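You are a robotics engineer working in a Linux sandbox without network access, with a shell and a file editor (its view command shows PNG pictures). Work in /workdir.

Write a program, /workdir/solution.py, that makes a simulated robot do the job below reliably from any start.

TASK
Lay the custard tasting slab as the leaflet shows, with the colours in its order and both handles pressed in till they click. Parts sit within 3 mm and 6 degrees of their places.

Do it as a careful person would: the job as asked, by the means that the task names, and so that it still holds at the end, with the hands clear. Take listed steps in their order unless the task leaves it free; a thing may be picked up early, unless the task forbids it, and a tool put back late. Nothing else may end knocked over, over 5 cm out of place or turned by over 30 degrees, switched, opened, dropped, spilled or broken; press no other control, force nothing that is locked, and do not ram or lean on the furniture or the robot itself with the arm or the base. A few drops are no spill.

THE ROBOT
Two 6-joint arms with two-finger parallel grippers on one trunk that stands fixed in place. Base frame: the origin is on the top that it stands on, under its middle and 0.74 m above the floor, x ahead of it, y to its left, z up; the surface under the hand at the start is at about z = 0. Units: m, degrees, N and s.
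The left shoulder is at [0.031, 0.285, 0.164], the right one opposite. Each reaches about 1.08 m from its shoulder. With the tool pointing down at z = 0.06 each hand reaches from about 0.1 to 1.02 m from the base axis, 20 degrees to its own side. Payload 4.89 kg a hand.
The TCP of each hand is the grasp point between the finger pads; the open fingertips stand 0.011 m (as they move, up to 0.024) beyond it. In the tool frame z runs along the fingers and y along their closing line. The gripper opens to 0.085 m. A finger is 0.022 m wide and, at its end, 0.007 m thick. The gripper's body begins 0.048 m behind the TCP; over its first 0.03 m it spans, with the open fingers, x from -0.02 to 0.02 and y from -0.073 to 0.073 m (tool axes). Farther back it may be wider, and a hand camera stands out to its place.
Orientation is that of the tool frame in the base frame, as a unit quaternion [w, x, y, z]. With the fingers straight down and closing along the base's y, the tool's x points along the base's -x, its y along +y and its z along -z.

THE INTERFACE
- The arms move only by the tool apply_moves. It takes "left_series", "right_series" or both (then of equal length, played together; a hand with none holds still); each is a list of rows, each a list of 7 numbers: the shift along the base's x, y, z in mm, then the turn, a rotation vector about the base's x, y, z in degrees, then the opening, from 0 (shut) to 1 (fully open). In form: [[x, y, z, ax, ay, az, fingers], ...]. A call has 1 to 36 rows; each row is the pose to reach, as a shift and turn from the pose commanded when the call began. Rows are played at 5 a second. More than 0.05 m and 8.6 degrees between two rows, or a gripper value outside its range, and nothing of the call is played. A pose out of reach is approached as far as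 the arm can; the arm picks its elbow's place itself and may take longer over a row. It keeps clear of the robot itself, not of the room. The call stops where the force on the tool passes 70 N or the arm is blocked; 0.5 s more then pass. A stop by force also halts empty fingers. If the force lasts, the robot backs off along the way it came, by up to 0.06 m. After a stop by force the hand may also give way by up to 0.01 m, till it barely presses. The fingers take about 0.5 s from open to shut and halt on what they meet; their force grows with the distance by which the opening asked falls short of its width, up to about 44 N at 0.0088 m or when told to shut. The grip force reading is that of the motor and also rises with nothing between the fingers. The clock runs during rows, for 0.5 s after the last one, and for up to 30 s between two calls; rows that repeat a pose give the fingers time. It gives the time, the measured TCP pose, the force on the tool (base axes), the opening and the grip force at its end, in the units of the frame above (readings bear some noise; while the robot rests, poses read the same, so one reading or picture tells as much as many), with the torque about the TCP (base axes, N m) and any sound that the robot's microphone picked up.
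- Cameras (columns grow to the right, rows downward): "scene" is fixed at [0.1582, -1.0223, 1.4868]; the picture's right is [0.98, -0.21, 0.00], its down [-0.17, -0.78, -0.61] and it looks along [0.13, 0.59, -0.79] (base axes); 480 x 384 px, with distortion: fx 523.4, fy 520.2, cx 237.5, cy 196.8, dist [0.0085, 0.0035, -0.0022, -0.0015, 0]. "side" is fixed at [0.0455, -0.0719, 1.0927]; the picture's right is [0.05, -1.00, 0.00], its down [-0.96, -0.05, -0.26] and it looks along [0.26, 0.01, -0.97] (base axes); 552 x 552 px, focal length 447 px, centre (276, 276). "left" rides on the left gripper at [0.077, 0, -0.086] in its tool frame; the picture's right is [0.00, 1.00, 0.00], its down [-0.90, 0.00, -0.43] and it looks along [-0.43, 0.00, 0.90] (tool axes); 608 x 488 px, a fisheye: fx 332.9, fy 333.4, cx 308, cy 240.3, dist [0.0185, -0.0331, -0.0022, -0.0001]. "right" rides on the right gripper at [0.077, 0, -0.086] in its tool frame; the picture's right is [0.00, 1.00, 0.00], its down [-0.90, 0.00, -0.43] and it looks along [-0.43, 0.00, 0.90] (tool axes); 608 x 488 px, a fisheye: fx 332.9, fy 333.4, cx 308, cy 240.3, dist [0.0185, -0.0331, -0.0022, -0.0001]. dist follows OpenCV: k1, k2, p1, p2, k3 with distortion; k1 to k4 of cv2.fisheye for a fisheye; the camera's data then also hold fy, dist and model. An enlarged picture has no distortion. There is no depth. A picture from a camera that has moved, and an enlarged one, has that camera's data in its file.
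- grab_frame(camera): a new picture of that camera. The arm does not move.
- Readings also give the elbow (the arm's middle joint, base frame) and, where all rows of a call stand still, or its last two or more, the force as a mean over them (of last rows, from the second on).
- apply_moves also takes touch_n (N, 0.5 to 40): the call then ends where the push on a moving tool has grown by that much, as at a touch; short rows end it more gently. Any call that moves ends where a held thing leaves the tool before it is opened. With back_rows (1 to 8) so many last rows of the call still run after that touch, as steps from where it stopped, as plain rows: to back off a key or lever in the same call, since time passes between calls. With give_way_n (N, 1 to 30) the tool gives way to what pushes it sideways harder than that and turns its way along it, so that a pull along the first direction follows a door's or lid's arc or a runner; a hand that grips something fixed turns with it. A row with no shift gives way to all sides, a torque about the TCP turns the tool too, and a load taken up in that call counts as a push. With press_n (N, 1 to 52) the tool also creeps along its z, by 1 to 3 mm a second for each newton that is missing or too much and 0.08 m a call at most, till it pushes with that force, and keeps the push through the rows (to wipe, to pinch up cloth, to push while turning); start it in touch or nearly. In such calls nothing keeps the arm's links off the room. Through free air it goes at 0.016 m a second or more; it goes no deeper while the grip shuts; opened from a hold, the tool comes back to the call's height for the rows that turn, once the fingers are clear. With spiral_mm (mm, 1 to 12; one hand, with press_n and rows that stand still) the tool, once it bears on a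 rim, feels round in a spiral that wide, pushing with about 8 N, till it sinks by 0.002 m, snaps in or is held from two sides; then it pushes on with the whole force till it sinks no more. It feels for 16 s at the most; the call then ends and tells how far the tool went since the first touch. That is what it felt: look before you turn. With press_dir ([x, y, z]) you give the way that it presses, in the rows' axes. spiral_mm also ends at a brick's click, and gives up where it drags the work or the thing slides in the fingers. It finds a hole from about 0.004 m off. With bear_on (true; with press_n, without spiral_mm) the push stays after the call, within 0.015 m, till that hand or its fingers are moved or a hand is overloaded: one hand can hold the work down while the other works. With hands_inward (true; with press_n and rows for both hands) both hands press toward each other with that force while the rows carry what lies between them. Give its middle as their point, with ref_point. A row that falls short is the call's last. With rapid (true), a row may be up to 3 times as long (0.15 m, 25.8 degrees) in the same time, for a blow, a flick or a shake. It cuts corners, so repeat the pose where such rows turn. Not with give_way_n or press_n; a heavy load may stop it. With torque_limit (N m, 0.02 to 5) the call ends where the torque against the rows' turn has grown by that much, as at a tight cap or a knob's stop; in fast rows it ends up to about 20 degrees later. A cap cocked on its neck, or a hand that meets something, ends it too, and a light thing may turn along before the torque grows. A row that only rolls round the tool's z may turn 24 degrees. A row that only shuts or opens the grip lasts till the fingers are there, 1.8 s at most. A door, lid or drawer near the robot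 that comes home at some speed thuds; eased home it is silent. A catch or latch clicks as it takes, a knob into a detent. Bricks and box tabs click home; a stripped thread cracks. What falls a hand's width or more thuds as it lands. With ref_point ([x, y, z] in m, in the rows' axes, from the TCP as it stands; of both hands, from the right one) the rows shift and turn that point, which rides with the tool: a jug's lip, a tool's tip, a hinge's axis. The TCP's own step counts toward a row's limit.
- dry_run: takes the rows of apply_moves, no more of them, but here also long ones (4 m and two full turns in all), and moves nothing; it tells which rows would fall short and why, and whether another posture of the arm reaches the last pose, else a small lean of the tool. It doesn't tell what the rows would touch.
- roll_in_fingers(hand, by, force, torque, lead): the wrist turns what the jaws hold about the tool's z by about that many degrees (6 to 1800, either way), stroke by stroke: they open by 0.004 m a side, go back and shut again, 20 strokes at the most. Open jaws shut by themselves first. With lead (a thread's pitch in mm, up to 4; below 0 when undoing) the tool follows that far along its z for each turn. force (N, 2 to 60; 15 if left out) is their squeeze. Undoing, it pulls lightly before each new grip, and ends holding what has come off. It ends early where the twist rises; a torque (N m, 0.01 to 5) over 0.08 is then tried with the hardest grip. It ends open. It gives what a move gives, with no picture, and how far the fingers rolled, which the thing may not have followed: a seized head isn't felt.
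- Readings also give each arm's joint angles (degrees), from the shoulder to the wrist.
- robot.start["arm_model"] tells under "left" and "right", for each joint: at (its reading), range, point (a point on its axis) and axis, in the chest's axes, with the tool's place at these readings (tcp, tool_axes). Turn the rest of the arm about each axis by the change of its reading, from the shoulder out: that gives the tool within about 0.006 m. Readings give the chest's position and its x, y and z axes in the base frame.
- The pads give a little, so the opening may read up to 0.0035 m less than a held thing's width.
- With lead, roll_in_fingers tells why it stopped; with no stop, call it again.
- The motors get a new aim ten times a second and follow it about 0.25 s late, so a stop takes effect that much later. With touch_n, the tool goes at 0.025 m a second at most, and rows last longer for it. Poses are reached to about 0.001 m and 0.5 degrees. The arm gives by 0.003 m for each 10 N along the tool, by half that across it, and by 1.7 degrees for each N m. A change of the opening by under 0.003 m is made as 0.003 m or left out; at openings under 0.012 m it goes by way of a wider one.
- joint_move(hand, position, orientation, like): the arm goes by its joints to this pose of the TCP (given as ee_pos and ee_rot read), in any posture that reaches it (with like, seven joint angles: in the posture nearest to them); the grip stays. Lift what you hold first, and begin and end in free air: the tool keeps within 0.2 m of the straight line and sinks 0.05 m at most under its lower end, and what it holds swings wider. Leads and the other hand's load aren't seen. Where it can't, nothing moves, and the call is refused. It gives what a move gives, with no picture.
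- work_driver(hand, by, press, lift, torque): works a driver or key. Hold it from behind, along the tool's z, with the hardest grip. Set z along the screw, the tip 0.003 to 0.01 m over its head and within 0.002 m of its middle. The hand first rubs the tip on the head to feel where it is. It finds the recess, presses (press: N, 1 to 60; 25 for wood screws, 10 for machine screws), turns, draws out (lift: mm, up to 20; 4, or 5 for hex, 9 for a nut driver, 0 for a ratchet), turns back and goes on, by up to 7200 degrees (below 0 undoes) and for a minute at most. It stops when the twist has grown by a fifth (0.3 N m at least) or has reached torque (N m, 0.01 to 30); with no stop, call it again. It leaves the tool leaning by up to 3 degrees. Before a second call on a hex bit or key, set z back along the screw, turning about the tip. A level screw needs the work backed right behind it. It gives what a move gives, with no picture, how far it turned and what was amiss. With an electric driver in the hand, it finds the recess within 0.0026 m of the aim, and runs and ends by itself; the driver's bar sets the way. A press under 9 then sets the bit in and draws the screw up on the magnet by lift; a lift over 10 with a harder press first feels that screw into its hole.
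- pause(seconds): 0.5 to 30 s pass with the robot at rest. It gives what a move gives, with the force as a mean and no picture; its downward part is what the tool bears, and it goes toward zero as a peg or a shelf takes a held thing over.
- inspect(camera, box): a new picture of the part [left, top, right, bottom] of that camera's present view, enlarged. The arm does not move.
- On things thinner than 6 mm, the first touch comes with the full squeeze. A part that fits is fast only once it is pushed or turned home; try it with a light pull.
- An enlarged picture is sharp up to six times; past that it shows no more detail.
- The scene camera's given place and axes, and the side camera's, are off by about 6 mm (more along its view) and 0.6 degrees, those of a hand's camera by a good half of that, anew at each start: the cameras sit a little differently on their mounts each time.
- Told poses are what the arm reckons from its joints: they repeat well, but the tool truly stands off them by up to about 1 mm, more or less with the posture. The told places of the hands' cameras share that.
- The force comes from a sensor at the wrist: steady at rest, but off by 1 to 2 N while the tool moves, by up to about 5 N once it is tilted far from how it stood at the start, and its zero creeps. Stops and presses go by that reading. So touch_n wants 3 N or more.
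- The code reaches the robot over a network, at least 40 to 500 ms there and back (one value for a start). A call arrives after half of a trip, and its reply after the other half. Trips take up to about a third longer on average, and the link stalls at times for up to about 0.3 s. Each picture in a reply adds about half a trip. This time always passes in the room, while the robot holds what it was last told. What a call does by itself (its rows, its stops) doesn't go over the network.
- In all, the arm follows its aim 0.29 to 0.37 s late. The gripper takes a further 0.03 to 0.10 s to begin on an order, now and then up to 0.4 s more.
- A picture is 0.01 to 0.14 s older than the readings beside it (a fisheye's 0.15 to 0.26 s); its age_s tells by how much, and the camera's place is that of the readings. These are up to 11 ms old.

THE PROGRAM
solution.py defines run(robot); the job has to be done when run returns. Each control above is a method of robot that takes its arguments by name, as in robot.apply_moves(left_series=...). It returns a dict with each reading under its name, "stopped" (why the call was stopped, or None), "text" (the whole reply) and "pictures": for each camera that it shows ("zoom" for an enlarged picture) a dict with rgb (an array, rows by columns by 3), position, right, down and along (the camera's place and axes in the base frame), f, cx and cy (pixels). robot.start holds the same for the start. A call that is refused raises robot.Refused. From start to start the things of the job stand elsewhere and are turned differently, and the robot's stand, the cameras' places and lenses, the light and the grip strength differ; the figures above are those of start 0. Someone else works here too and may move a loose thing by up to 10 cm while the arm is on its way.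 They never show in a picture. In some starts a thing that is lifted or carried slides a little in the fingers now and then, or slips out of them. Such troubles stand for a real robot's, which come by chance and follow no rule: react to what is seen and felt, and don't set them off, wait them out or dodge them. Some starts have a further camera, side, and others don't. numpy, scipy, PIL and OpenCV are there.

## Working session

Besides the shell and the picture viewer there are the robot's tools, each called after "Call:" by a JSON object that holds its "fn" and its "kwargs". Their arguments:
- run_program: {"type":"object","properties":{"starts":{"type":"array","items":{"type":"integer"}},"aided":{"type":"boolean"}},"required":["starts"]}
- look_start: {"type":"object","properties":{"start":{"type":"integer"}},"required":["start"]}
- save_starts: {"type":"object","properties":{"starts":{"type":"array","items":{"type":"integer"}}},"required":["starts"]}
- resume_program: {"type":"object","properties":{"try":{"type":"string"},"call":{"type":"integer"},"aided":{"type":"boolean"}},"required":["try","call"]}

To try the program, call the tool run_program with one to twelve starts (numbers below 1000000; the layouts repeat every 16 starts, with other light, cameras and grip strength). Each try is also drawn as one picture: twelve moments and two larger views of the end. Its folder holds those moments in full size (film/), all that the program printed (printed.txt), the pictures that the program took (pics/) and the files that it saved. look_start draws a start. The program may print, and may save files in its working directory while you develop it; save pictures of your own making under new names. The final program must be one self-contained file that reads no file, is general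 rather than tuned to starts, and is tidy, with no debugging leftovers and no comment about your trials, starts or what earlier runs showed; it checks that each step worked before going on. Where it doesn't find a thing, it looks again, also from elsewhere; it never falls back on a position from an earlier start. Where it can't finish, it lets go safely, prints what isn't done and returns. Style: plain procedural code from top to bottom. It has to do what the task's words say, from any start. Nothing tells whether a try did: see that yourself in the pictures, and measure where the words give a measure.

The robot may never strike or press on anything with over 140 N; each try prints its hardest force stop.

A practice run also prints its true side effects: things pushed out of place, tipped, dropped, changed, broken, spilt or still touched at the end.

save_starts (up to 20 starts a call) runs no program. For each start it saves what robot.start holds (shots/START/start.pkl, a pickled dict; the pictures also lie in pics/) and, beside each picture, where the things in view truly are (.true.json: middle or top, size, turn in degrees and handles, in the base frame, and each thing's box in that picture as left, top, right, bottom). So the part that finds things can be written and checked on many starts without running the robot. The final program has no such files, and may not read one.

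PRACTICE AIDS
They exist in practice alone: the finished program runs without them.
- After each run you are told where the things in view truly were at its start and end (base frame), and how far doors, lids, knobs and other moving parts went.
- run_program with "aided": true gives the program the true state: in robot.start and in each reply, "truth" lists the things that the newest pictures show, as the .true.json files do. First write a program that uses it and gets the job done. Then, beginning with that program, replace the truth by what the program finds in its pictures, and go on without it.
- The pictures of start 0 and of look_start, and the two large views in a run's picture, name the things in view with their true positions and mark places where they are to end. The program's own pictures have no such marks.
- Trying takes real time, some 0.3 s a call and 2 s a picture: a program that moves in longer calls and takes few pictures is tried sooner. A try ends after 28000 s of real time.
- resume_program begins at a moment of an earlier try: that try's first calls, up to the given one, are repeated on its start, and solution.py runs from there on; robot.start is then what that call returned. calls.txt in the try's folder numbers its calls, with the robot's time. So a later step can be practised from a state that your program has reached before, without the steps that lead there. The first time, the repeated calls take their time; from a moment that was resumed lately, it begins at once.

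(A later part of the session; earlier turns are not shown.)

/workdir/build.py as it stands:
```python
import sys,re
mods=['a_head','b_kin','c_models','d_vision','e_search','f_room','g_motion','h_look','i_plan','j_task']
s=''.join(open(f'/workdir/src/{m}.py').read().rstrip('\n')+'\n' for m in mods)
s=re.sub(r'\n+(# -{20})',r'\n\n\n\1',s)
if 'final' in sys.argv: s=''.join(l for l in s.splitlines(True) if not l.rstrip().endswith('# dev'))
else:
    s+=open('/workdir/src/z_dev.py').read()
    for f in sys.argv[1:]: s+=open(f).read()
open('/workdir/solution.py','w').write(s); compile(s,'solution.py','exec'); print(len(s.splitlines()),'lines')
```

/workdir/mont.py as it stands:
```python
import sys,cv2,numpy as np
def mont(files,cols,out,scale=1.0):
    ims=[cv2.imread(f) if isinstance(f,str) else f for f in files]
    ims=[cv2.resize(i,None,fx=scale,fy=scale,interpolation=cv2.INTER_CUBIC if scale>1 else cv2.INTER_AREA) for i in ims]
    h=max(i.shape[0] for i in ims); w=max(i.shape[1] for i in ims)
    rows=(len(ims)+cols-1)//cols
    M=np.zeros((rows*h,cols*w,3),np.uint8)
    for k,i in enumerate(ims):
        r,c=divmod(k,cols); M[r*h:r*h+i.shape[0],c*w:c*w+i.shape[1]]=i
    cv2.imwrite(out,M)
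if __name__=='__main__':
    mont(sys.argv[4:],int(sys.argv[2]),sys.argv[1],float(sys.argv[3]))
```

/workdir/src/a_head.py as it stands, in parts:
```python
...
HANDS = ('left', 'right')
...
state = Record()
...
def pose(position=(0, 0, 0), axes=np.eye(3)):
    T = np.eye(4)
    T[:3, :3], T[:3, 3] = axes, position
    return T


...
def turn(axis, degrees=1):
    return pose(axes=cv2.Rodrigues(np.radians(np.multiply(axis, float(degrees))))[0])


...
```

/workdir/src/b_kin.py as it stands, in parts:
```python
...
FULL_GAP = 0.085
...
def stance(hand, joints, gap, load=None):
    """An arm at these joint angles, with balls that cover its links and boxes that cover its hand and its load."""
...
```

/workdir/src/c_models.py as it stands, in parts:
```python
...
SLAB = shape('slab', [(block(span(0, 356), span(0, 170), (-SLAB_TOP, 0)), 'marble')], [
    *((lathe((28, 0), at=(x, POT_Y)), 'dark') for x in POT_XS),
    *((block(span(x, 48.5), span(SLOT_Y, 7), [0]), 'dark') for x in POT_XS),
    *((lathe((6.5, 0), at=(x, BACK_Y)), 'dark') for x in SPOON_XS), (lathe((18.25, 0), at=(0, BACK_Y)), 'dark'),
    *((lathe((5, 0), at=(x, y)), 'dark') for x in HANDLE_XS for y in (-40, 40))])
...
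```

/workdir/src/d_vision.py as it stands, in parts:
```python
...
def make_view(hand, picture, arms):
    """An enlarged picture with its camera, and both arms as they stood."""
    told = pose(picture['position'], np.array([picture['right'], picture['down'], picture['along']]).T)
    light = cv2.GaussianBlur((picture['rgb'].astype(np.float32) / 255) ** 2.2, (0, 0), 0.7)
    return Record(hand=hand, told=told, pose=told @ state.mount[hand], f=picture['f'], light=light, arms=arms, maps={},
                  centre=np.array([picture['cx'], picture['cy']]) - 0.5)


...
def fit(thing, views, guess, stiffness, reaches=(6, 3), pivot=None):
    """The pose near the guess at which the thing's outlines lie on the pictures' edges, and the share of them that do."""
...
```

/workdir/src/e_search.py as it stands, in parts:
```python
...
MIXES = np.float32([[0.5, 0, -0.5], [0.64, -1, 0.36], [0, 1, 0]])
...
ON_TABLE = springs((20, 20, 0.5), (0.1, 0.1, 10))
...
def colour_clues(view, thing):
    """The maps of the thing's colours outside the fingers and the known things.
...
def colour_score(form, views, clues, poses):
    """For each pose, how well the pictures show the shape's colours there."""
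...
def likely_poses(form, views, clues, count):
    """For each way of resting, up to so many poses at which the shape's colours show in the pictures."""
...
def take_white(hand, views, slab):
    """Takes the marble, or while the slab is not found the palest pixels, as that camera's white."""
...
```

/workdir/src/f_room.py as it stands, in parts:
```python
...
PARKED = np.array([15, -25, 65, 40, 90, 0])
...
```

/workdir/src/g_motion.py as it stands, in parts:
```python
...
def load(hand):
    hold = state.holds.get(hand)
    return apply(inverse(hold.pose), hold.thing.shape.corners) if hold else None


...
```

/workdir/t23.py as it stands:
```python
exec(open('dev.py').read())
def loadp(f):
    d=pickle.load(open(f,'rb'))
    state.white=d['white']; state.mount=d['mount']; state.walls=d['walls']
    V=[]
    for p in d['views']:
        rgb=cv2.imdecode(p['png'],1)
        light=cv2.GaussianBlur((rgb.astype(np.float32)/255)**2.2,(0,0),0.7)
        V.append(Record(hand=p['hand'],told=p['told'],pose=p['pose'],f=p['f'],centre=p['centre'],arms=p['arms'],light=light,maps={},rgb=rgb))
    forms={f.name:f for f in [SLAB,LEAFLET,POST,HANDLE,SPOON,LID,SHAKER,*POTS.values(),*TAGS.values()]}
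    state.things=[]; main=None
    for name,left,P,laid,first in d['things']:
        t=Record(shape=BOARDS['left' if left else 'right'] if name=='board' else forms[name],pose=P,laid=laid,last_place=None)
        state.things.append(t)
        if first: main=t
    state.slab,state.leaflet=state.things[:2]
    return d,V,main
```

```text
truly, at the start (base frame, m): marble slab middle [0.403, 0.012, 0.011], turned -86.0 degrees; yellow custard pot middle [0.253, 0.334, 0.027], turned -90.0 degrees; yellow flavour tag middle [0.26, -0.284, 0.027], turned -77.0 degrees; brown custard pot middle [0.34, 0.334, 0.027], turned -90.0 degrees; brown flavour tag middle [0.202, -0.297, 0.027], turned -77.0 degrees; pink custard pot middle [0.253, 0.422, 0.027], turned -90.0 degrees; pink flavour tag middle [0.275, -0.347, 0.027], turned -77.0 degrees; green custard pot middle [0.34, 0.422, 0.027], turned -90.0 degrees; green flavour tag middle [0.216, -0.361, 0.027], turned -77.0 degrees; glass lid middle [0.416, 0.422, 0.024], turned -90.0 degrees; glass lid middle [0.541, 0.449, 0.021], turned -131.0 degrees; glass lid middle [0.416, 0.334, 0.024], turned -90.0 degrees; glass lid middle [0.519, 0.316, 0.024], turned -9.0 degrees; tasting spoon middle [0.418, -0.257, 0.024], turned -77.0 degrees; tasting spoon middle [0.43, -0.309, 0.024], turned -77.0 degrees; tasting spoon middle [0.442, -0.36, 0.024], turned -77.0 degrees
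truly, at the end (base frame, m): marble slab middle [0.403, 0.012, 0.011], turned -86.0 degrees; yellow custard pot middle [0.393, 0.117, 0.032], turned 156.0 degrees; yellow flavour tag middle [0.332, 0.113, 0.031], turned -86.0 degrees; brown custard pot middle [0.397, 0.046, 0.032], turned -46.0 degrees; brown flavour tag middle [0.337, 0.042, 0.031], turned -87.0 degrees; pink custard pot middle [0.401, -0.023, 0.032], turned 146.0 degrees; pink flavour tag middle [0.341, -0.027, 0.031], turned -87.0 degrees; green custard pot middle [0.405, -0.093, 0.032], turned -105.0 degrees; green flavour tag middle [0.346, -0.097, 0.031], turned -87.0 degrees; glass lid middle [0.402, -0.023, 0.059], turned -88.0 degrees; glass lid middle [0.405, -0.093, 0.059], turned -104.0 degrees; glass lid middle [0.394, 0.117, 0.059], turned -73.0 degrees; glass lid middle [0.397, 0.047, 0.059], turned 21.0 degrees; tasting spoon middle [0.453, 0.13, 0.061], turned -83.0 degrees; tasting spoon middle [0.456, 0.074, 0.061], turned -84.0 degrees; tasting spoon middle [0.464, -0.043, 0.061], turned -85.0 degrees
handle at 162 mm: the handle slipped out
green pot at 105 mm: the green pot slipped out
yellow tag at -105 mm: the yellow tag slipped out
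brown tag at -35 mm: the brown tag slipped out
brown tag at -35 mm: the fingers missed the brown tag
brown tag at -35 mm: the fingers missed the brown tag
brown tag at -35 mm: the fingers missed the brown tag
brown tag at -35 mm: the brown tag slipped out
brown tag at -35 mm: the fingers missed the brown tag
green tag at 105 mm: the green tag slipped out
shaker at 0 mm: the shaker slipped out
spoon at -115 mm: the spoon slipped out
spoon at -115 mm: the spoon does not sit right
spoon at 58 mm: the spoon slipped out
spoon at 58 mm: the spoon has shifted in the hand
spoon at 115 mm: the spoon slipped out
The slab is laid.

start 71: the program ran to its end; ended at 4762 s after 2281 calls; force stops 0; side effects: none; picture: runs/014_start71/film.png
truly, at the start (base frame, m): marble slab middle [0.391, 0.068, 0.011], turned -93.0 degrees; yellow custard pot middle [0.253, 0.384, 0.027], turned -90.0 degrees; yellow flavour tag middle [0.293, -0.17, 0.027], turned -90.0 degrees; brown custard pot middle [0.34, 0.384, 0.027], turned -90.0 degrees; brown flavour tag middle [0.233, -0.17, 0.027], turned -90.0 degrees; pink custard pot middle [0.253, 0.472, 0.027], turned -90.0 degrees; pink flavour tag middle [0.293, -0.235, 0.027], turned -90.0 degrees; green custard pot middle [0.34, 0.472, 0.027], turned -90.0 degrees; green flavour tag middle [0.233, -0.235, 0.027], turned -90.0 degrees; glass lid middle [0.399, 0.303, 0.024], turned -69.0 degrees; glass lid middle [0.527, 0.525, 0.022], turned -141.0 degrees; glass lid middle [0.416, 0.384, 0.024], turned -90.0 degrees; glass lid middle [0.495, 0.307, 0.024], turned -91.0 degrees; tasting spoon middle [0.453, -0.18, 0.024], turned -90.0 degrees; tasting spoon middle [0.453, -0.233, 0.024], turned -90.0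 degrees; tasting spoon middle [0.453, -0.286, 0.024], turned -90.0 degrees
truly, at the end (base frame, m): marble slab middle [0.391, 0.068, 0.011], turned -93.0 degrees; yellow custard pot middle [0.391, 0.173, 0.032], turned -110.0 degrees; yellow flavour tag middle [0.332, 0.176, 0.031], turned -93.0 degrees; brown custard pot middle [0.388, 0.103, 0.032], turned -125.0 degrees; brown flavour tag middle [0.26, -0.198, 0.011], turned -115.0 degrees; pink custard pot middle [0.385, 0.034, 0.032], turned -115.0 degrees; pink flavour tag middle [0.325, 0.036, 0.031], turned -92.0 degrees; green custard pot middle [0.382, -0.036, 0.032], turned -170.0 degrees; green flavour tag middle [0.322, -0.034, 0.031], turned -92.0 degrees; glass lid middle [0.393, 0.173, 0.059], turned -107.0 degrees; glass lid middle [0.381, -0.037, 0.059], turned 0.0 degrees; glass lid middle [0.386, 0.033, 0.059], turned -142.0 degrees; glass lid middle [0.388, 0.102, 0.059], turned -108.0 degrees; tasting spoon middle [0.454, 0.181, 0.061], turned -93.0 degrees; tasting spoon middle [0.451, 0.124, 0.061], turned -93.0 degrees; tasting spoon middle [0.446, 0.007, 0.061], turned -92.0 degrees
ound
handle at -162 mm: no handle was found
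handle at -162 mm: no handle was found
handle at -162 mm: no handle was found
handle at -162 mm: no handle was found
handle at -162 mm: no handle was found
handle at -162 mm: no handle was found
handle at -162 mm: no handle was found
handle at -162 mm: no handle was found
handle at 162 mm: the fingers missed the handle
handle at 162 mm: the fingers missed the handle
handle at 162 mm: the handle slipped out
handle at 162 mm: the right hand touched something on its way
handle at 162 mm: the right hand touched something on its way
handle at 162 mm: the right hand touched something on its way
handle at 162 mm: the right hand touched something on its way
handle at 162 mm: the right hand touched something on its way
handle at 162 mm: the right hand touched something on its way
handle at 162 mm: the right hand touched something on its way
pink pot at 35 mm: the pink pot slipped out
yellow tag at -105 mm: the yellow tag slipped out
brown tag at -35 mm: the brown tag slipped out
brown tag at -35 mm: no grip on the brown tag is free
brown tag at -35 mm: no grip on the brown tag is free
brown tag at -35 mm: no grip on the brown tag is free
brown tag at -35 mm: no grip on the brown tag is free
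brown tag at -35 mm: no grip on the brown tag is free
brown tag at -35 mm: no grip on the brown tag is free
brown tag at -35 mm: no grip on the brown tag is free
brown tag at -35 mm: no grip on the brown tag is free
brown tag at -35 mm: no grip on the brown tag is free
green tag at 105 mm: the green tag slipped out
shaker at 0 mm: the shaker slipped out
shaker at 0 mm: the shaker is not where it was
spoon at -115 mm: the spoon slipped out
spoon at -115 mm: the spoon does not sit right
spoon at -58 mm: the spoon has shifted in the hand
spoon at 58 mm: the spoon is not where it was
spoon at 58 mm: the spoon slipped out
spoon at 58 mm: the spoon is not where it was
spoon at 115 mm: the spoon slipped out
spoon at 115 mm: no grip on the spoon is free
spoon at 115 mm: no grip on the spoon is free
spoon at 115 mm: no grip on the spoon is free
spoon at 115 mm: no grip on the spoon is free
spoon at 115 mm: no grip on the spoon is free
spoon at 115 mm: no grip on the spoon is free
spoon at 115 mm: no grip on the spoon is free
spoon at 115 mm: no grip on the spoon is free
spoon at 115 mm: no grip on the spoon is free
spoon at -115 mm: the slab is not where it was
Not done: handle at -162 mm, handle at 162 mm, brown tag at -35 mm, spoon at 115 mm

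start 73: the program ran to its end; ended at 4388 s after 2090 calls; force stops 0; side effects: none; picture: runs/014_start73/film.png
truly, at the start (base frame, m): marble slab middle [0.388, 0.062, 0.011], turned -96.0 degrees; yellow custard pot middle [0.272, 0.401, 0.027], turned -90.0 degrees; yellow flavour tag middle [0.279, -0.218, 0.027], turned -83.0 degrees; brown custard pot middle [0.366, 0.311, 0.027], turned 2.0 degrees; brown flavour tag middle [0.219, -0.226, 0.027], turned -83.0 degrees; pink custard pot middle [0.272, 0.489, 0.027], turned -90.0 degrees; pink flavour tag middle [0.287, -0.283, 0.027], turned -83.0 degrees; green custard pot middle [0.34, 0.451, 0.027], turned -2.0 degrees; green flavour tag middle [0.228, -0.291, 0.027], turned -83.0 degrees; glass lid middle [0.435, 0.488, 0.024], turned -90.0 degrees; glass lid middle [0.537, 0.503, 0.024], turned -104.0 degrees; glass lid middle [0.435, 0.4, 0.024], turned -90.0 degrees; glass lid middle [0.515, 0.399, 0.024], turned -90.0 degrees; tasting spoon middle [0.438, -0.208, 0.024], turned -83.0 degrees; tasting spoon middle [0.445, -0.26, 0.024], turned -83.0 degrees; tasting spoon middle [0.452, -0.313, 0.024], turned -83.0 degrees
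truly, at the end (base frame, m): marble slab middle [0.388, 0.062, 0.011], turned -96.0 degrees; yellow custard pot middle [0.397, 0.167, 0.032], turned 178.0 degrees; yellow flavour tag middle [0.337, 0.174, 0.031], turned -96.0 degrees; brown custard pot middle [0.388, 0.098, 0.032], turned -145.0 degrees; brown flavour tag middle [0.329, 0.104, 0.031], turned -97.0 degrees; pink custard pot middle [0.38, 0.028, 0.032], turned 140.0 degrees; pink flavour tag middle [0.321, 0.034, 0.031], turned 84.0 degrees; green custard pot middle [0.372, -0.042, 0.032], turned -141.0 degrees; green flavour tag middle [0.313, -0.035, 0.031], turned 83.0 degrees; glass lid middle [0.381, 0.028, 0.059], turned 108.0 degrees; glass lid middle [0.372, -0.042, 0.059], turned 128.0 degrees; glass lid middle [0.396, 0.167, 0.059], turned 177.0 degrees; glass lid middle [0.532, 0.158, 0.029], turned 139.0 degrees; tasting spoon middle [0.458, 0.17, 0.061], turned -95.0 degrees; tasting spoon middle [0.435, -0.261, 0.013], turned 134.0 degrees; tasting spoon middle [0.439, -0.002, 0.061], turned -98.0 degrees
handle at 162 mm: the handle slipped out
yellow pot at -105 mm: the yellow pot is not where it was
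lid at -105 mm: the lid slipped out
lid at -35 mm: the lid slipped out
lid at -35 mm: no lid was found
lid at -35 mm: no lid was found
lid at -35 mm: no lid was found
lid at -35 mm: no lid was found
lid at -35 mm: no lid was found
lid at -35 mm: no lid was found
lid at -35 mm: no lid was found
lid at -35 mm: no lid was found
lid at -35 mm: no lid was found
lid at 35 mm: the lid slipped out
lid at 105 mm: the lid slipped out
yellow tag at -105 mm: the yellow tag slipped out
brown tag at -35 mm: the brown tag slipped out
brown tag at -35 mm: the brown tag does not sit right
pink tag at 35 mm: the pink tag slipped out
green tag at 105 mm: the green tag slipped out
green tag at 105 mm: no grip on the green tag is free
green tag at 105 mm: no grip on the green tag is free
spoon at -115 mm: the spoon has shifted in the hand
spoon at -58 mm: the spoon slipped out
spoon at -58 mm: no grip on the spoon is free
spoon at -58 mm: no grip on the spoon is free
spoon at -58 mm: no grip on the spoon is free
spoon at -58 mm: no grip on the spoon is free
spoon at -58 mm: no grip on the spoon is free
spoon at -58 mm: no grip on the spoon is free
spoon at -58 mm: no grip on the spoon is free
spoon at -58 mm: no grip on the spoon is free
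spoon at -58 mm: no grip on the spoon is free
Not done: lid at -35 mm, spoon at -58 mm

start 74: the program ran to its end; ended at 2162 s after 1101 calls; force stops 0; side effects: none; picture: runs/014_start74/film.png
truly, at the start (base frame, m): marble slab middle [0.363, -0.027, 0.011], turned -94.0 degrees; yellow custard pot middle [0.253, 0.284, 0.027], turned -90.0 degrees; yellow flavour tag middle [0.287, -0.286, 0.027], turned -91.0 degrees; brown custard pot middle [0.34, 0.284, 0.027], turned -90.0 degrees; brown flavour tag middle [0.227, -0.285, 0.027], turned -91.0 degrees; pink custard pot middle [0.253, 0.372, 0.027], turned -90.0 degrees; pink flavour tag middle [0.286, -0.351, 0.027], turned -91.0 degrees; green custard pot middle [0.34, 0.372, 0.027], turned -90.0 degrees; green flavour tag middle [0.226, -0.35, 0.027], turned -91.0 degrees; glass lid middle [0.476, 0.205, 0.024], turned -166.0 degrees; glass lid middle [0.522, 0.387, 0.024], turned 56.0 degrees; glass lid middle [0.454, 0.298, 0.024], turned 23.0 degrees; glass lid middle [0.432, 0.428, 0.021], turned -175.0 degrees; tasting spoon middle [0.446, -0.297, 0.024], turned -91.0 degrees; tasting spoon middle [0.446, -0.35, 0.024], turned -91.0 degrees; tasting spoon middle [0.445, -0.403, 0.024], turned -91.0 degrees
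truly, at the end (base frame, m): marble slab middle [0.363, -0.027, 0.011], turned -94.0 degrees; yellow custard pot middle [0.367, 0.078, 0.032], turned 169.0 degrees; yellow flavour tag middle [0.306, 0.082, 0.031], turned -94.0 degrees; brown custard pot middle [0.361, 0.008, 0.032], turned 129.0 degrees; brown flavour tag middle [0.302, 0.013, 0.031], turned -94.0 degrees; pink custard pot middle [0.356, -0.062, 0.032], turned 166.0 degrees; pink flavour tag middle [0.296, -0.057, 0.031], turned 85.0 degrees; green custard pot middle [0.352, -0.131, 0.032], turned 157.0 degrees; green flavour tag middle [0.292, -0.124, 0.035], turned 177.0 degrees; glass lid middle [0.366, 0.078, 0.059], turned 83.0 degrees; glass lid middle [0.357, -0.063, 0.059], turned -76.0 degrees; glass lid middle [0.361, 0.008, 0.059], turned -91.0 degrees; glass lid middle [0.352, -0.131, 0.059], turned 45.0 degrees; tasting spoon middle [0.429, 0.084, 0.061], turned -95.0 degrees; tasting spoon middle [0.425, 0.027, 0.061], turned -94.0 degrees; tasting spoon middle [0.416, -0.089, 0.061], turned -91.0 degrees
green pot at 105 mm: the green pot slipped out
lid at -35 mm: the lid is not where it was
lid at 35 mm: the lid slipped out
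lid at 105 mm: the lid slipped out
brown tag at -35 mm: the brown tag slipped out
pink tag at 35 mm: the pink tag is not where it was
pink tag at 35 mm: the pink tag slipped out
green tag at 105 mm: the green tag slipped out
green tag at 105 mm: the green tag is not where it was
green tag at 105 mm: the green tag is not where it was
green tag at 105 mm: the green tag is not where it was
green tag at 105 mm: the green tag is not where it was
green tag at 105 mm: the green tag is not where it was
spoon at 115 mm: the spoon slipped out
spoon at 115 mm: the spoon does not sit right
The slab is laid.

start 76: the program ran to its end; ended at 1984 s after 956 calls; force stops 0; side effects: none; picture: runs/014_start76/film.png
truly, at the start (base frame, m): marble slab middle [0.396, 0.066, 0.011], turned -89.0 degrees; yellow custard pot middle [0.253, 0.384, 0.027], turned -90.0 degrees; yellow flavour tag middle [0.293, -0.17, 0.027], turned -90.0 degrees; brown custard pot middle [0.391, 0.394, 0.027], turned 148.0 degrees; brown flavour tag middle [0.233, -0.17, 0.027], turned -90.0 degrees; pink custard pot middle [0.253, 0.472, 0.027], turned -90.0 degrees; pink flavour tag middle [0.293, -0.235, 0.027], turned -90.0 degrees; green custard pot middle [0.34, 0.472, 0.027], turned -90.0 degrees; green flavour tag middle [0.233, -0.235, 0.027], turned -90.0 degrees; glass lid middle [0.416, 0.472, 0.024], turned -90.0 degrees; glass lid middle [0.511, 0.473, 0.024], turned -3.0 degrees; glass lid middle [0.433, 0.303, 0.024], turned 3.0 degrees; glass lid middle [0.496, 0.384, 0.024], turned -90.0 degrees; tasting spoon middle [0.452, -0.18, 0.024], turned -90.0 degrees; tasting spoon middle [0.452, -0.233, 0.024], turned -90.0 degrees; tasting spoon middle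 [0.452, -0.286, 0.024], turned -90.0 degrees
truly, at the end (base frame, m): marble slab middle [0.396, 0.066, 0.011], turned -89.0 degrees; yellow custard pot middle [0.391, 0.17, 0.032], turned -107.0 degrees; yellow flavour tag middle [0.331, 0.17, 0.031], turned -89.0 degrees; brown custard pot middle [0.393, 0.101, 0.032], turned 158.0 degrees; brown flavour tag middle [0.332, 0.1, 0.031], turned -89.0 degrees; pink custard pot middle [0.393, 0.031, 0.032], turned 109.0 degrees; pink flavour tag middle [0.333, 0.03, 0.031], turned -89.0 degrees; green custard pot middle [0.394, -0.038, 0.032], turned 93.0 degrees; green flavour tag middle [0.334, -0.039, 0.031], turned -89.0 degrees; glass lid middle [0.394, 0.031, 0.059], turned -111.0 degrees; glass lid middle [0.395, -0.039, 0.059], turned -19.0 degrees; glass lid middle [0.391, 0.171, 0.059], turned -158.0 degrees; glass lid middle [0.393, 0.101, 0.059], turned -89.0 degrees; tasting spoon middle [0.452, 0.182, 0.061], turned -90.0 degrees; tasting spoon middle [0.454, 0.125, 0.061], turned -90.0 degrees; tasting spoon middle [0.455, 0.009, 0.061], turned -89.0 degrees
handle at 162 mm: the handle slipped out
yellow pot at -105 mm: the yellow pot slipped out
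lid at -105 mm: the lid slipped out
green tag at 105 mm: the green tag slipped out
shaker at 0 mm: the shaker slipped out
spoon at -115 mm: the left arm did not get through: it fell short
spoon at -115 mm: the spoon does not sit right
spoon at -58 mm: the spoon has shifted in the hand
spoon at 58 mm: the spoon slipped out
spoon at 115 mm: the spoon slipped out
spoon at 115 mm: no grip on the spoon is free
spoon at 115 mm: no grip on the spoon is free
spoon at 115 mm: no grip on the spoon is free
spoon at 115 mm: no grip on the spoon is free
spoon at 115 mm: no grip on the spoon is free
spoon at 115 mm: no grip on the spoon is free
spoon at 115 mm: no grip on the spoon is free
spoon at 115 mm: no grip on the spoon is free
spoon at 115 mm: no grip on the spoon is free
Not done: spoon at 115 mm

start 78: the program ran to its end; ended at 96 s after 34 calls; force stops 0; side effects: none; picture: runs/014_start78/film.png
truly, at the start (base frame, m): marble slab middle [0.392, 0.06, 0.011], turned 96.0 degrees; yellow custard pot middle [0.253, 0.384, 0.027], turned -90.0 degrees; yellow flavour tag middle [0.275, -0.217, 0.027], turned -84.0 degrees; brown custard pot middle [0.376, 0.32, 0.027], turned 74.0 degrees; brown flavour tag middle [0.215, -0.223, 0.027], turned -84.0 degrees; pink custard pot middle [0.253, 0.472, 0.027], turned -90.0 degrees; pink flavour tag middle [0.281, -0.282, 0.027], turned -84.0 degrees; green custard pot middle [0.34, 0.472, 0.027], turned -90.0 degrees; green flavour tag middle [0.221, -0.288, 0.027], turned -84.0 degrees; glass lid middle [0.416, 0.472, 0.024], turned -90.0 degrees; glass lid middle [0.496, 0.472, 0.024], turned -90.0 degrees; glass lid middle [0.463, 0.301, 0.024], turned -60.0 degrees; glass lid middle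 [0.496, 0.384, 0.024], turned -90.0 degrees; tasting spoon middle [0.435, -0.212, 0.024], turned -84.0 degrees; tasting spoon middle [0.44, -0.265, 0.024], turned -84.0 degrees; tasting spoon middle [0.445, -0.317, 0.024], turned -84.0 degrees
truly, at the end (base frame, m): marble slab middle [0.392, 0.06, 0.011], turned 96.0 degrees; yellow custard pot middle [0.253, 0.384, 0.027], turned -90.0 degrees; yellow flavour tag middle [0.275, -0.217, 0.027], turned -84.0 degrees; brown custard pot middle [0.376, 0.32, 0.027], turned 74.0 degrees; brown flavour tag middle [0.215, -0.223, 0.027], turned -84.0 degrees; pink custard pot middle [0.253, 0.472, 0.027], turned -90.0 degrees; pink flavour tag middle [0.281, -0.282, 0.027], turned -84.0 degrees; green custard pot middle [0.34, 0.472, 0.027], turned -90.0 degrees; green flavour tag middle [0.221, -0.288, 0.027], turned -84.0 degrees; glass lid middle [0.416, 0.472, 0.024], turned -90.0 degrees; glass lid middle [0.496, 0.472, 0.024], turned -90.0 degrees; glass lid middle [0.463, 0.301, 0.024], turned -60.0 degrees; glass lid middle [0.496, 0.384, 0.024], turned -90.0 degrees; tasting spoon middle [0.435, -0.212, 0.024], turned -84.0 degrees; tasting spoon middle [0.44, -0.265, 0.024], turned -84.0 degrees; tasting spoon middle [0.445, -0.317, 0.024], turned -84.0 degrees
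Stopping: the slab was not found
Not done: handle at -162 mm, handle at 162 mm, yellow pot at -105 mm, brown pot at -35 mm, pink pot at 35 mm, green pot at 105 mm, lid at -105 mm, lid at -35 mm, lid at 35 mm, lid at 105 mm, yellow tag at -105 mm, brown tag at -35 mm, pink tag at 35 mm, green tag at 105 mm, shaker at 0 mm, spoon at -115 mm, spoon at -58 mm, spoon at 58 mm, spoon at 115 mm
```

```bash
cd /workdir
export OMP_NUM_THREADS=1 OPENBLAS_NUM_THREADS=1; grep -v print t8.out | cut -c1-200 | grep -c '!!!'; grep -v print t8.out | wc -l; grep print t8.out | awk '{print $3}' | sort -n | tail -3; cut -c1-170 runs/014_start78/log.txt; ls runs/014_start78 runs/014_start78/pics | head -40
```

```text
0
12
0.568
0.628
0.638
  12   18 leaflet 0.924 [0 1 2 3] [0.538 0.0635 0.0020]
  12   18    pic 001_leaflet_leaflet
  33   41 calibrate right 0.949 (0.969 0.519) [0.392 0.0607 0.0216] [0.0013 -0.0043 0.0015] [-0.186 -0.157 0.184]
  33   41 calibrate right 0.949 (0.969 0.518) [0.392 0.0607 0.0216] [0.0013 -0.0043 0.0015] [-0.186 -0.157 0.184]
  33   41    pic 002_slab_slab
  62   92 print 0.119
  62   94 print 0.212
  62   96 print 0.271
  62   99 print 0.262
  62  100    pic 003_survey_slab
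runs/014_start78:
001_leaflet_leaflet.jpg
001_leaflet_leaflet.pkl
002_slab_slab.jpg
002_slab_slab.pkl
003_survey_slab.jpg
003_survey_slab.pkl
calls.txt
film
film.png
log.txt
pics
printed.txt
solution.py

runs/014_start78/pics:
000_left.json
000_left.png
000_right.json
000_right.png
000_scene.json
000_scene.png
000_side.json
000_side.png
005_zoom.json
005_zoom.png
008_zoom.json
008_zoom.png
011_zoom.json
011_zoom.png
014_zoom.json
014_zoom.png
017_zoom.json
017_zoom.png
020_zoom.json
020_zoom.png
022_zoom.json
022_zoom.png
027_zoom.json
027_zoom.png
```

```bash
cd /workdir; python - <<'E'
import cv2,glob
from mont import mont
fs=sorted(glob.glob('runs/014_start78/pics/*_zoom.png')); print(fs[-5:])
mont([cv2.resize(cv2.imread(f),(380,380)) for f in [fs[1]]+fs[-4:-1]],4,'v/m.png')
E
```

```text
['runs/014_start78/pics/033_zoom.png', 'runs/014_start78/pics/036_zoom.png', 'runs/014_start78/pics/041_zoom.png', 'runs/014_start78/pics/044_zoom.png', 'runs/014_start78/pics/046_zoom.png']
```

View /workdir/v/m.png

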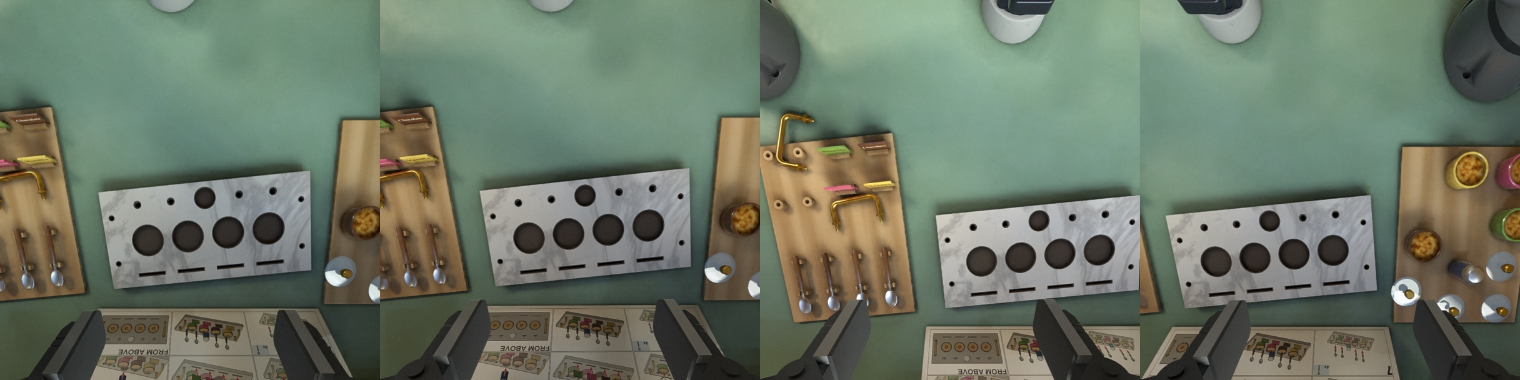

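```bash
cd /workdir; export OMP_NUM_THREADS=1 OPENBLAS_NUM_THREADS=1; cat > t36.py <<'E'
exec(open('t23.py').read())
def zoom(f,hand):
    j=json.load(open(f[:-4]+'.json')); j['rgb']=cv2.imread(f)[:,:,::-1]
    told=pose(j['position'],np.array([j['right'],j['down'],j['along']]).T)
    arms={h:stance(h,PARKED,FULL_GAP) for h in HANDS}
    v=make_view(hand,j,arms); v.rgb=j['rgb']; return v
if __name__=='__main__':
  d,V,_=loadp('runs/014_start78/003_survey_slab.pkl'); true=state.slab.pose
  print(open('runs/014_start78/pics/036_zoom.json').read()[:300])
  for n in (36,41):
    v=zoom(f'runs/014_start78/pics/{n:03d}_zoom.png','left')
    state.slab.pose=true; take_white('left',[v],state.slab); w=state.white['left']
    state.slab.pose=None; take_white('left',[v],state.slab); print(w.round(2),state.white['left'].round(2))
    thing=state.slab; form=SLAB; clues=[colour_clues(v,thing)]
    for g in likely_poses(form,[v],clues,3):
        for G in (g,g@turn(Z,180)):
            T,s=fit(thing,[v],G,ON_TABLE,(24,8)); print(G[:2,3].round(3),T[:2,3].round(3),round(s,2),colour_score(form,[v],clues,T[None]))
    print('true',colour_score(form,[v],clues,true[None]))
    mont([np.uint8(np.dstack([c[k] for k in (list(c)*3)[:3]])*255) for c in clues],5,'v/m.png')
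E
python t36.py
```

```text
{"position": [0.3694, 0.0311, 0.4409], "right": [0.0032, 1.0, -0.0039], "down": [0.9839, -0.0024, 0.1785], "along": [0.1785, -0.0044, -0.9839], "f": 381.6, "cx": 305.0, "cy": 414.4, "age_s": 0.236}
[-1.33 -1.33 -1.33] [-1.29 -1.09 -1.27]
true [0.09423415]
[-0.99 -0.99 -0.99] [-0.97 -0.85 -0.95]
[0.393 0.06 ] [0.394 0.06 ] 1.0 [0.5792149]
[0.393 0.06 ] [0.401 0.061] 0.61 [0.52812994]
[0.388 0.133] [0.386 0.13 ] 0.78 [0.47432032]
[0.388 0.133] [0.394 0.13 ] 0.53 [0.46264556]
[0.381 0.21 ] [0.379 0.199] 0.72 [0.4476386]
[0.381 0.21 ] [0.379 0.2  ] 0.48 [0.41319528]
true [0.567706]
```

```bash
cd /workdir; export OMP_NUM_THREADS=1 OPENBLAS_NUM_THREADS=1; cat > t37.py <<'E'
exec(open('t36.py').read().split('if __name')[0])
C=[]
for f in sorted(glob.glob('runs/01[34]_*/*_slab_slab.pkl')):
    d,V,t=loadp(f); C.append((V[0],state.slab.pose,f[5:20]))
C.append((zoom('runs/014_start78/pics/036_zoom.png','left'),C[-1][1],'78L'))
R={}
for v,P,n in C:
    state.slab.pose=P; take_white(v.hand,[v],state.slab); w=state.white[v.hand]
    L=np.log(v.light[::4,::4].reshape(-1,3)+.003)
    for name,key,lo,hi in (('min',L.min(1),.9,.97),('2B-G',L@(0,-1,2),.93,.98),('3B-2G',L@(0,-2,3),.94,.98),('mix',L@(.5,-1.5,2),.94,.98),('mix2',L@(.7,-2,2.3),.94,.98)):
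        e=MIXES@(np.median(L[np.argsort(key)][int(lo*len(L)):int(hi*len(L))],axis=0)-w); R.setdefault(name,[]).append(e)
for k,e in R.items(): e=np.array(e); print(k,len(e),e.min(0).round(3),e.max(0).round(3),e.std(0).round(3))
E
python t37.py
```

```text
min 50 [-0.029 -0.191 -0.019] [0.168 0.031 0.346] [0.028 0.029 0.068]
2B-G 50 [-0.044 -0.023  0.043] [0.02  0.026 0.278] [0.012 0.01  0.051]
3B-2G 50 [-0.047 -0.022  0.055] [0.015 0.02  0.278] [0.013 0.01  0.048]
mix 50 [-0.044 -0.022  0.055] [0.015 0.025 0.292] [0.012 0.01  0.053]
mix2 50 [-0.047 -0.022  0.055] [0.014 0.022 0.292] [0.012 0.01  0.051]
```

```bash
cd /workdir && wc -l src/*.py && cat src/a_head.py src/c_models.py
```

```text
    72 src/a_head.py
    99 src/b_kin.py
   102 src/c_models.py
   201 src/d_vision.py
   236 src/e_search.py
   107 src/f_room.py
   129 src/g_motion.py
   155 src/h_look.py
   207 src/i_plan.py
   362 src/j_task.py
    45 src/t_base.py
    46 src/t_data.py
    68 src/t_phys1.py
    43 src/t_phys2.py
    53 src/x_drop.py
    65 src/z_dev.py
  1990 total
"""Lays the custard tasting slab. Lengths are in metres, angles in degrees, poses are 4 x 4 matrices."""
import functools
import itertools
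from types import SimpleNamespace as Record

import cv2
import numpy as np
from scipy.optimize import linear_sum_assignment
from scipy.spatial import ConvexHull, cKDTree
from scipy.spatial.distance import cdist
from scipy.spatial.transform import Rotation

MM = 0.001
HANDS = ('left', 'right')
OTHER = {'left': 'right', 'right': 'left'}
SIDE = {'left': 1, 'right': -1}
X, Y, Z = np.eye(3)
rng = np.random.default_rng(0)
state = Record()


class Mishap(Exception):
    """Something did not go as planned."""


# ---------------------------------------------------------------- poses

def pose(position=(0, 0, 0), axes=np.eye(3)):
    T = np.eye(4)
    T[:3, :3], T[:3, 3] = axes, position
    return T


def shift(x=0, y=0, z=0):
    return pose((x, y, z))


def turn(axis, degrees=1):
    return pose(axes=cv2.Rodrigues(np.radians(np.multiply(axis, float(degrees))))[0])


def inverse(T):
    return pose(-T[:3, 3] @ T[:3, :3], T[:3, :3].T)


def apply(T, points):
    return np.asarray(points) @ T[:3, :3].T + T[:3, 3]


def unit(v):
    return v / (np.linalg.norm(v, axis=-1, keepdims=True) + 1e-12)


def cross(a, b):
    return np.array([a[1] * b[2] - a[2] * b[1], a[2] * b[0] - a[0] * b[2], a[0] * b[1] - a[1] * b[0]])


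def angle(a, b):
    return np.degrees(np.arccos(np.clip(unit(a) @ unit(b), -1, 1)))


def difference(A, B):
    """The shift and the rotation vector that take pose A to pose B, in the outer frame."""
    return B[:3, 3] - A[:3, 3], Rotation.from_matrix(B[:3, :3] @ A[:3, :3].T).as_rotvec(degrees=True)


def displaced(T, offset, rotation=(0, 0, 0)):
    return pose(T[:3, 3] + offset, turn(rotation)[:3, :3] @ T[:3, :3])


def block(xs, ys, zs):
    return np.array(list(itertools.product(xs, ys, zs)), float)

# ---------------------------------------------------------------- the shapes of the things, drawn in millimetres
# A part's frame has the axes that the slab has once the part is in place: x to the right, y to the back, z up.

UPRIGHT = np.eye(4)


def lathe(*profile, at=(0, 0), sides=32):
    a = np.arange(sides) * 2 * np.pi / sides
    return np.vstack([np.c_[at[0] + r * np.cos(a), at[1] + r * np.sin(a), np.full(sides, z)] for r, z in profile])


def span(middle, size):
    return middle - size / 2, middle + size / 2


def surface(vertices):
    """Points all over a convex solid, and the normals there."""
    hull = ConvexHull(vertices)
    faces = vertices[hull.simplices]
    areas = np.linalg.norm(np.cross(faces[:, 1] - faces[:, 0], faces[:, 2] - faces[:, 0]), axis=1)
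    chosen = rng.choice(len(faces), int(hull.area / MM ** 2), p=areas / areas.sum())
    return np.einsum('nk,nkd->nd', rng.dirichlet([1, 1, 1], len(chosen)), faces[chosen]), hull.equations[chosen, :3]


def thinned(points, spacing):
    return points[np.unique(np.round(points / spacing), axis=0, return_index=True)[1]]


def shape(name, solids, marks=(), rests=(UPRIGHT,)):
    """A union of convex solids, each with its colour; marks are level patches on them, rests the ways it can lie."""
    pieces = [(vertices * MM, colour) for vertices, colour in [*solids, *marks]]
    planes = [np.unique(ConvexHull(vertices).equations.round(7), axis=0) for vertices, _ in pieces[:len(solids)]]
    points, normals = zip(*(surface(vertices) for vertices, _ in pieces[:len(solids)]))
    skin = thinned(np.vstack([vertices for vertices, _ in pieces] + list(points)), (12 if name in ('leaflet', 'post') else 3) * MM)
    colours = np.repeat([colour for _, colour in solids], [len(some) for some in points]).astype(object)
    points, normals = np.vstack(points), np.vstack(normals)
    for sides in planes:
        colours[((points + normals * MM / 2) @ sides[:, :3].T + sides[:, 3] < 0).all(1)] = None
    for vertices, colour in pieces[len(solids):]:
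        sides = ConvexHull(vertices[:, :2]).equations
        colours[(np.abs(points[:, 2] - vertices[0, 2]) < MM / 2) & (points[:, :2] @ sides[:, :2].T + sides[:, 2] < 0).all(1)] = colour
    chosen = {colour: rng.choice(np.flatnonzero(colours == colour), 60 + int(np.sum(colours == colour) / 500))
              for colour in dict.fromkeys(c for _, c in pieces if c != 'fixture')}
    corners = np.vstack([vertices for vertices, _ in pieces])
    middle = (corners.min(0) + corners.max(0)) / 2
    return Record(name=name, kind=name.split()[-1], pieces=pieces, planes=np.vstack(planes), firsts=np.cumsum([0] + [len(p) for p in planes[:-1]]),
                  skin=skin, corners=thinned(corners[ConvexHull(corners).vertices], 3 * MM),
                  middle=middle, radius=np.linalg.norm(corners - middle, axis=1).max(), rests=rests,
                  loose=name not in ('slab', 'board', 'leaflet', 'post'),
                  probes={colour: (points[some], normals[some]) for colour, some in chosen.items()})


def handle_shape():
    circle = lathe((4.5, 0), sides=12)
    rings = [np.c_[circle[:, 0], 28 + (12 + circle[:, 1]) * np.sin(a), -12 + (12 + circle[:, 1]) * np.cos(a)]
             for a in np.linspace(0, np.pi / 2, 5)]
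    half = [np.vstack(pair) for pair in zip(rings, rings[1:])]
    half += [lathe(*profile, at=(0, 40), sides=12) for profile in
             (((4.5, -12), (4.5, -32)), ((6.6, -32), (6.6, -36)), ((3, -36), (3, -44.5), (1.5, -47.5)))]
    flip = np.array([1, -1, 1])
    solids = [np.vstack([rings[0], rings[0] * flip]), *half, *(v * flip for v in half)]
    return shape('handle', [(v, 'gold') for v in solids], rests=(turn(Y, 90), UPRIGHT))


def spoon_shape():
    bowl = lathe((1, -1.2), (1, -0.6), (0.8, 0.7), (0.5, 2), (0.15, 2.7), sides=24)[:, [0, 2, 1]] * (10.5, 1, 15.1) + (0, 0, 40.9)
    return shape('spoon', [(lathe((3.4, -54.5), (4.4, -53.5), (4.4, 4.9), (3, 7.3), sides=16), 'brown'),
                           (lathe((1.6, 7.3), (1.6, 27.5), sides=8), 'steel'), (bowl, 'steel')], rests=(turn(X, -90), UPRIGHT))


SLAB_TOP, BOARD_TOP = 22, 9
POT_XS, POT_Y, SLOT_Y, BACK_Y = (-105, -35, 35, 105), -4, -64, 58
SPOON_XS, HANDLE_XS = (-115, -58, 58, 115), (-162, 162)
FLAVOURS = ('yellow', 'brown', 'pink', 'green')

SLAB = shape('slab', [(block(span(0, 356), span(0, 170), (-SLAB_TOP, 0)), 'marble')], [
    *((lathe((28, 0), at=(x, POT_Y)), 'dark') for x in POT_XS),
    *((block(span(x, 48.5), span(SLOT_Y, 7), [0]), 'dark') for x in POT_XS),
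    *((lathe((6.5, 0), at=(x, BACK_Y)), 'dark') for x in SPOON_XS), (lathe((18.25, 0), at=(0, BACK_Y)), 'dark'),
    *((lathe((5, 0), at=(x, y)), 'dark') for x in HANDLE_XS for y in (-40, 40))])
HANDLE, SPOON = handle_shape(), spoon_shape()
POTS = {c: shape(c + ' pot', [(lathe((23.1, 0), (25.5, 1.9), (27, 35)), c), (lathe((27.3, 33.5), (28.05, 35), (28.05, 36)), c)],
                 [(lathe((24.5, 36)), 'custard')], (UPRIGHT, turn(X, 86), turn(X, 180))) for c in FLAVOURS}
TAGS = {c: shape(c + ' tag', [(block(span(0, 43.6), span(0, 3), (0.4, 35.6)), c)], rests=(UPRIGHT, turn(X, 90))) for c in FLAVOURS}
LID = shape('lid', [(lathe((8, 20), (8, 28.3), (6.2, 30)), 'gold'), (lathe((4.6, 13), (4.6, 20), sides=16), 'gold'),
                    (lathe((23.5, 0), (28, 7), (28, 8.4), (15, 13)), 'glass')], rests=(UPRIGHT, turn(X, 135)))
SHAKER = shape('shaker', [(lathe((15.7, 0), (15.7, 48)), 'blue'), (lathe((16.3, 48), (16.3, 55.6), (12.5, 61.2)), 'steel')],
               rests=(UPRIGHT, turn(X, 90)))

PLANK = (block(span(0, 235), span(0, 320), (0, BOARD_TOP)), 'wood')
HOLDERS = list(itertools.product((40, 90), (-140, -60)))
BOARDS = {'left': shape('board', [PLANK]), 'right': shape('board', [
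    PLANK, *((lathe((8.3, BOARD_TOP), (8.3, 21), at=at, sides=12), 'fixture') for at in HOLDERS),
    *((block(span(x, 36), span(y + side, 5), (BOARD_TOP, 17)), 'fixture')
      for x in (-90, -25) for y in (-135, -75) for side in (-4.5, 4.5)),
    *((block(span(x + side, 5), span(y, 8), (BOARD_TOP, 26)), 'fixture')
      for x in (-79.5, -26.5, 26.5, 79.5) for y in (42.5, 101) for side in (-7, 7))])}
SHEET = shift(z=5.5) @ turn(X, 60)
LEAFLET = shape('leaflet', [(apply(SHEET, block(span(0, 422), (0, 301), (-2, 0))), 'paper')])

POST = shape('post', [(lathe((76, 0), (76, 60), (62, 100), (62, 225), sides=20), 'dark')])
```

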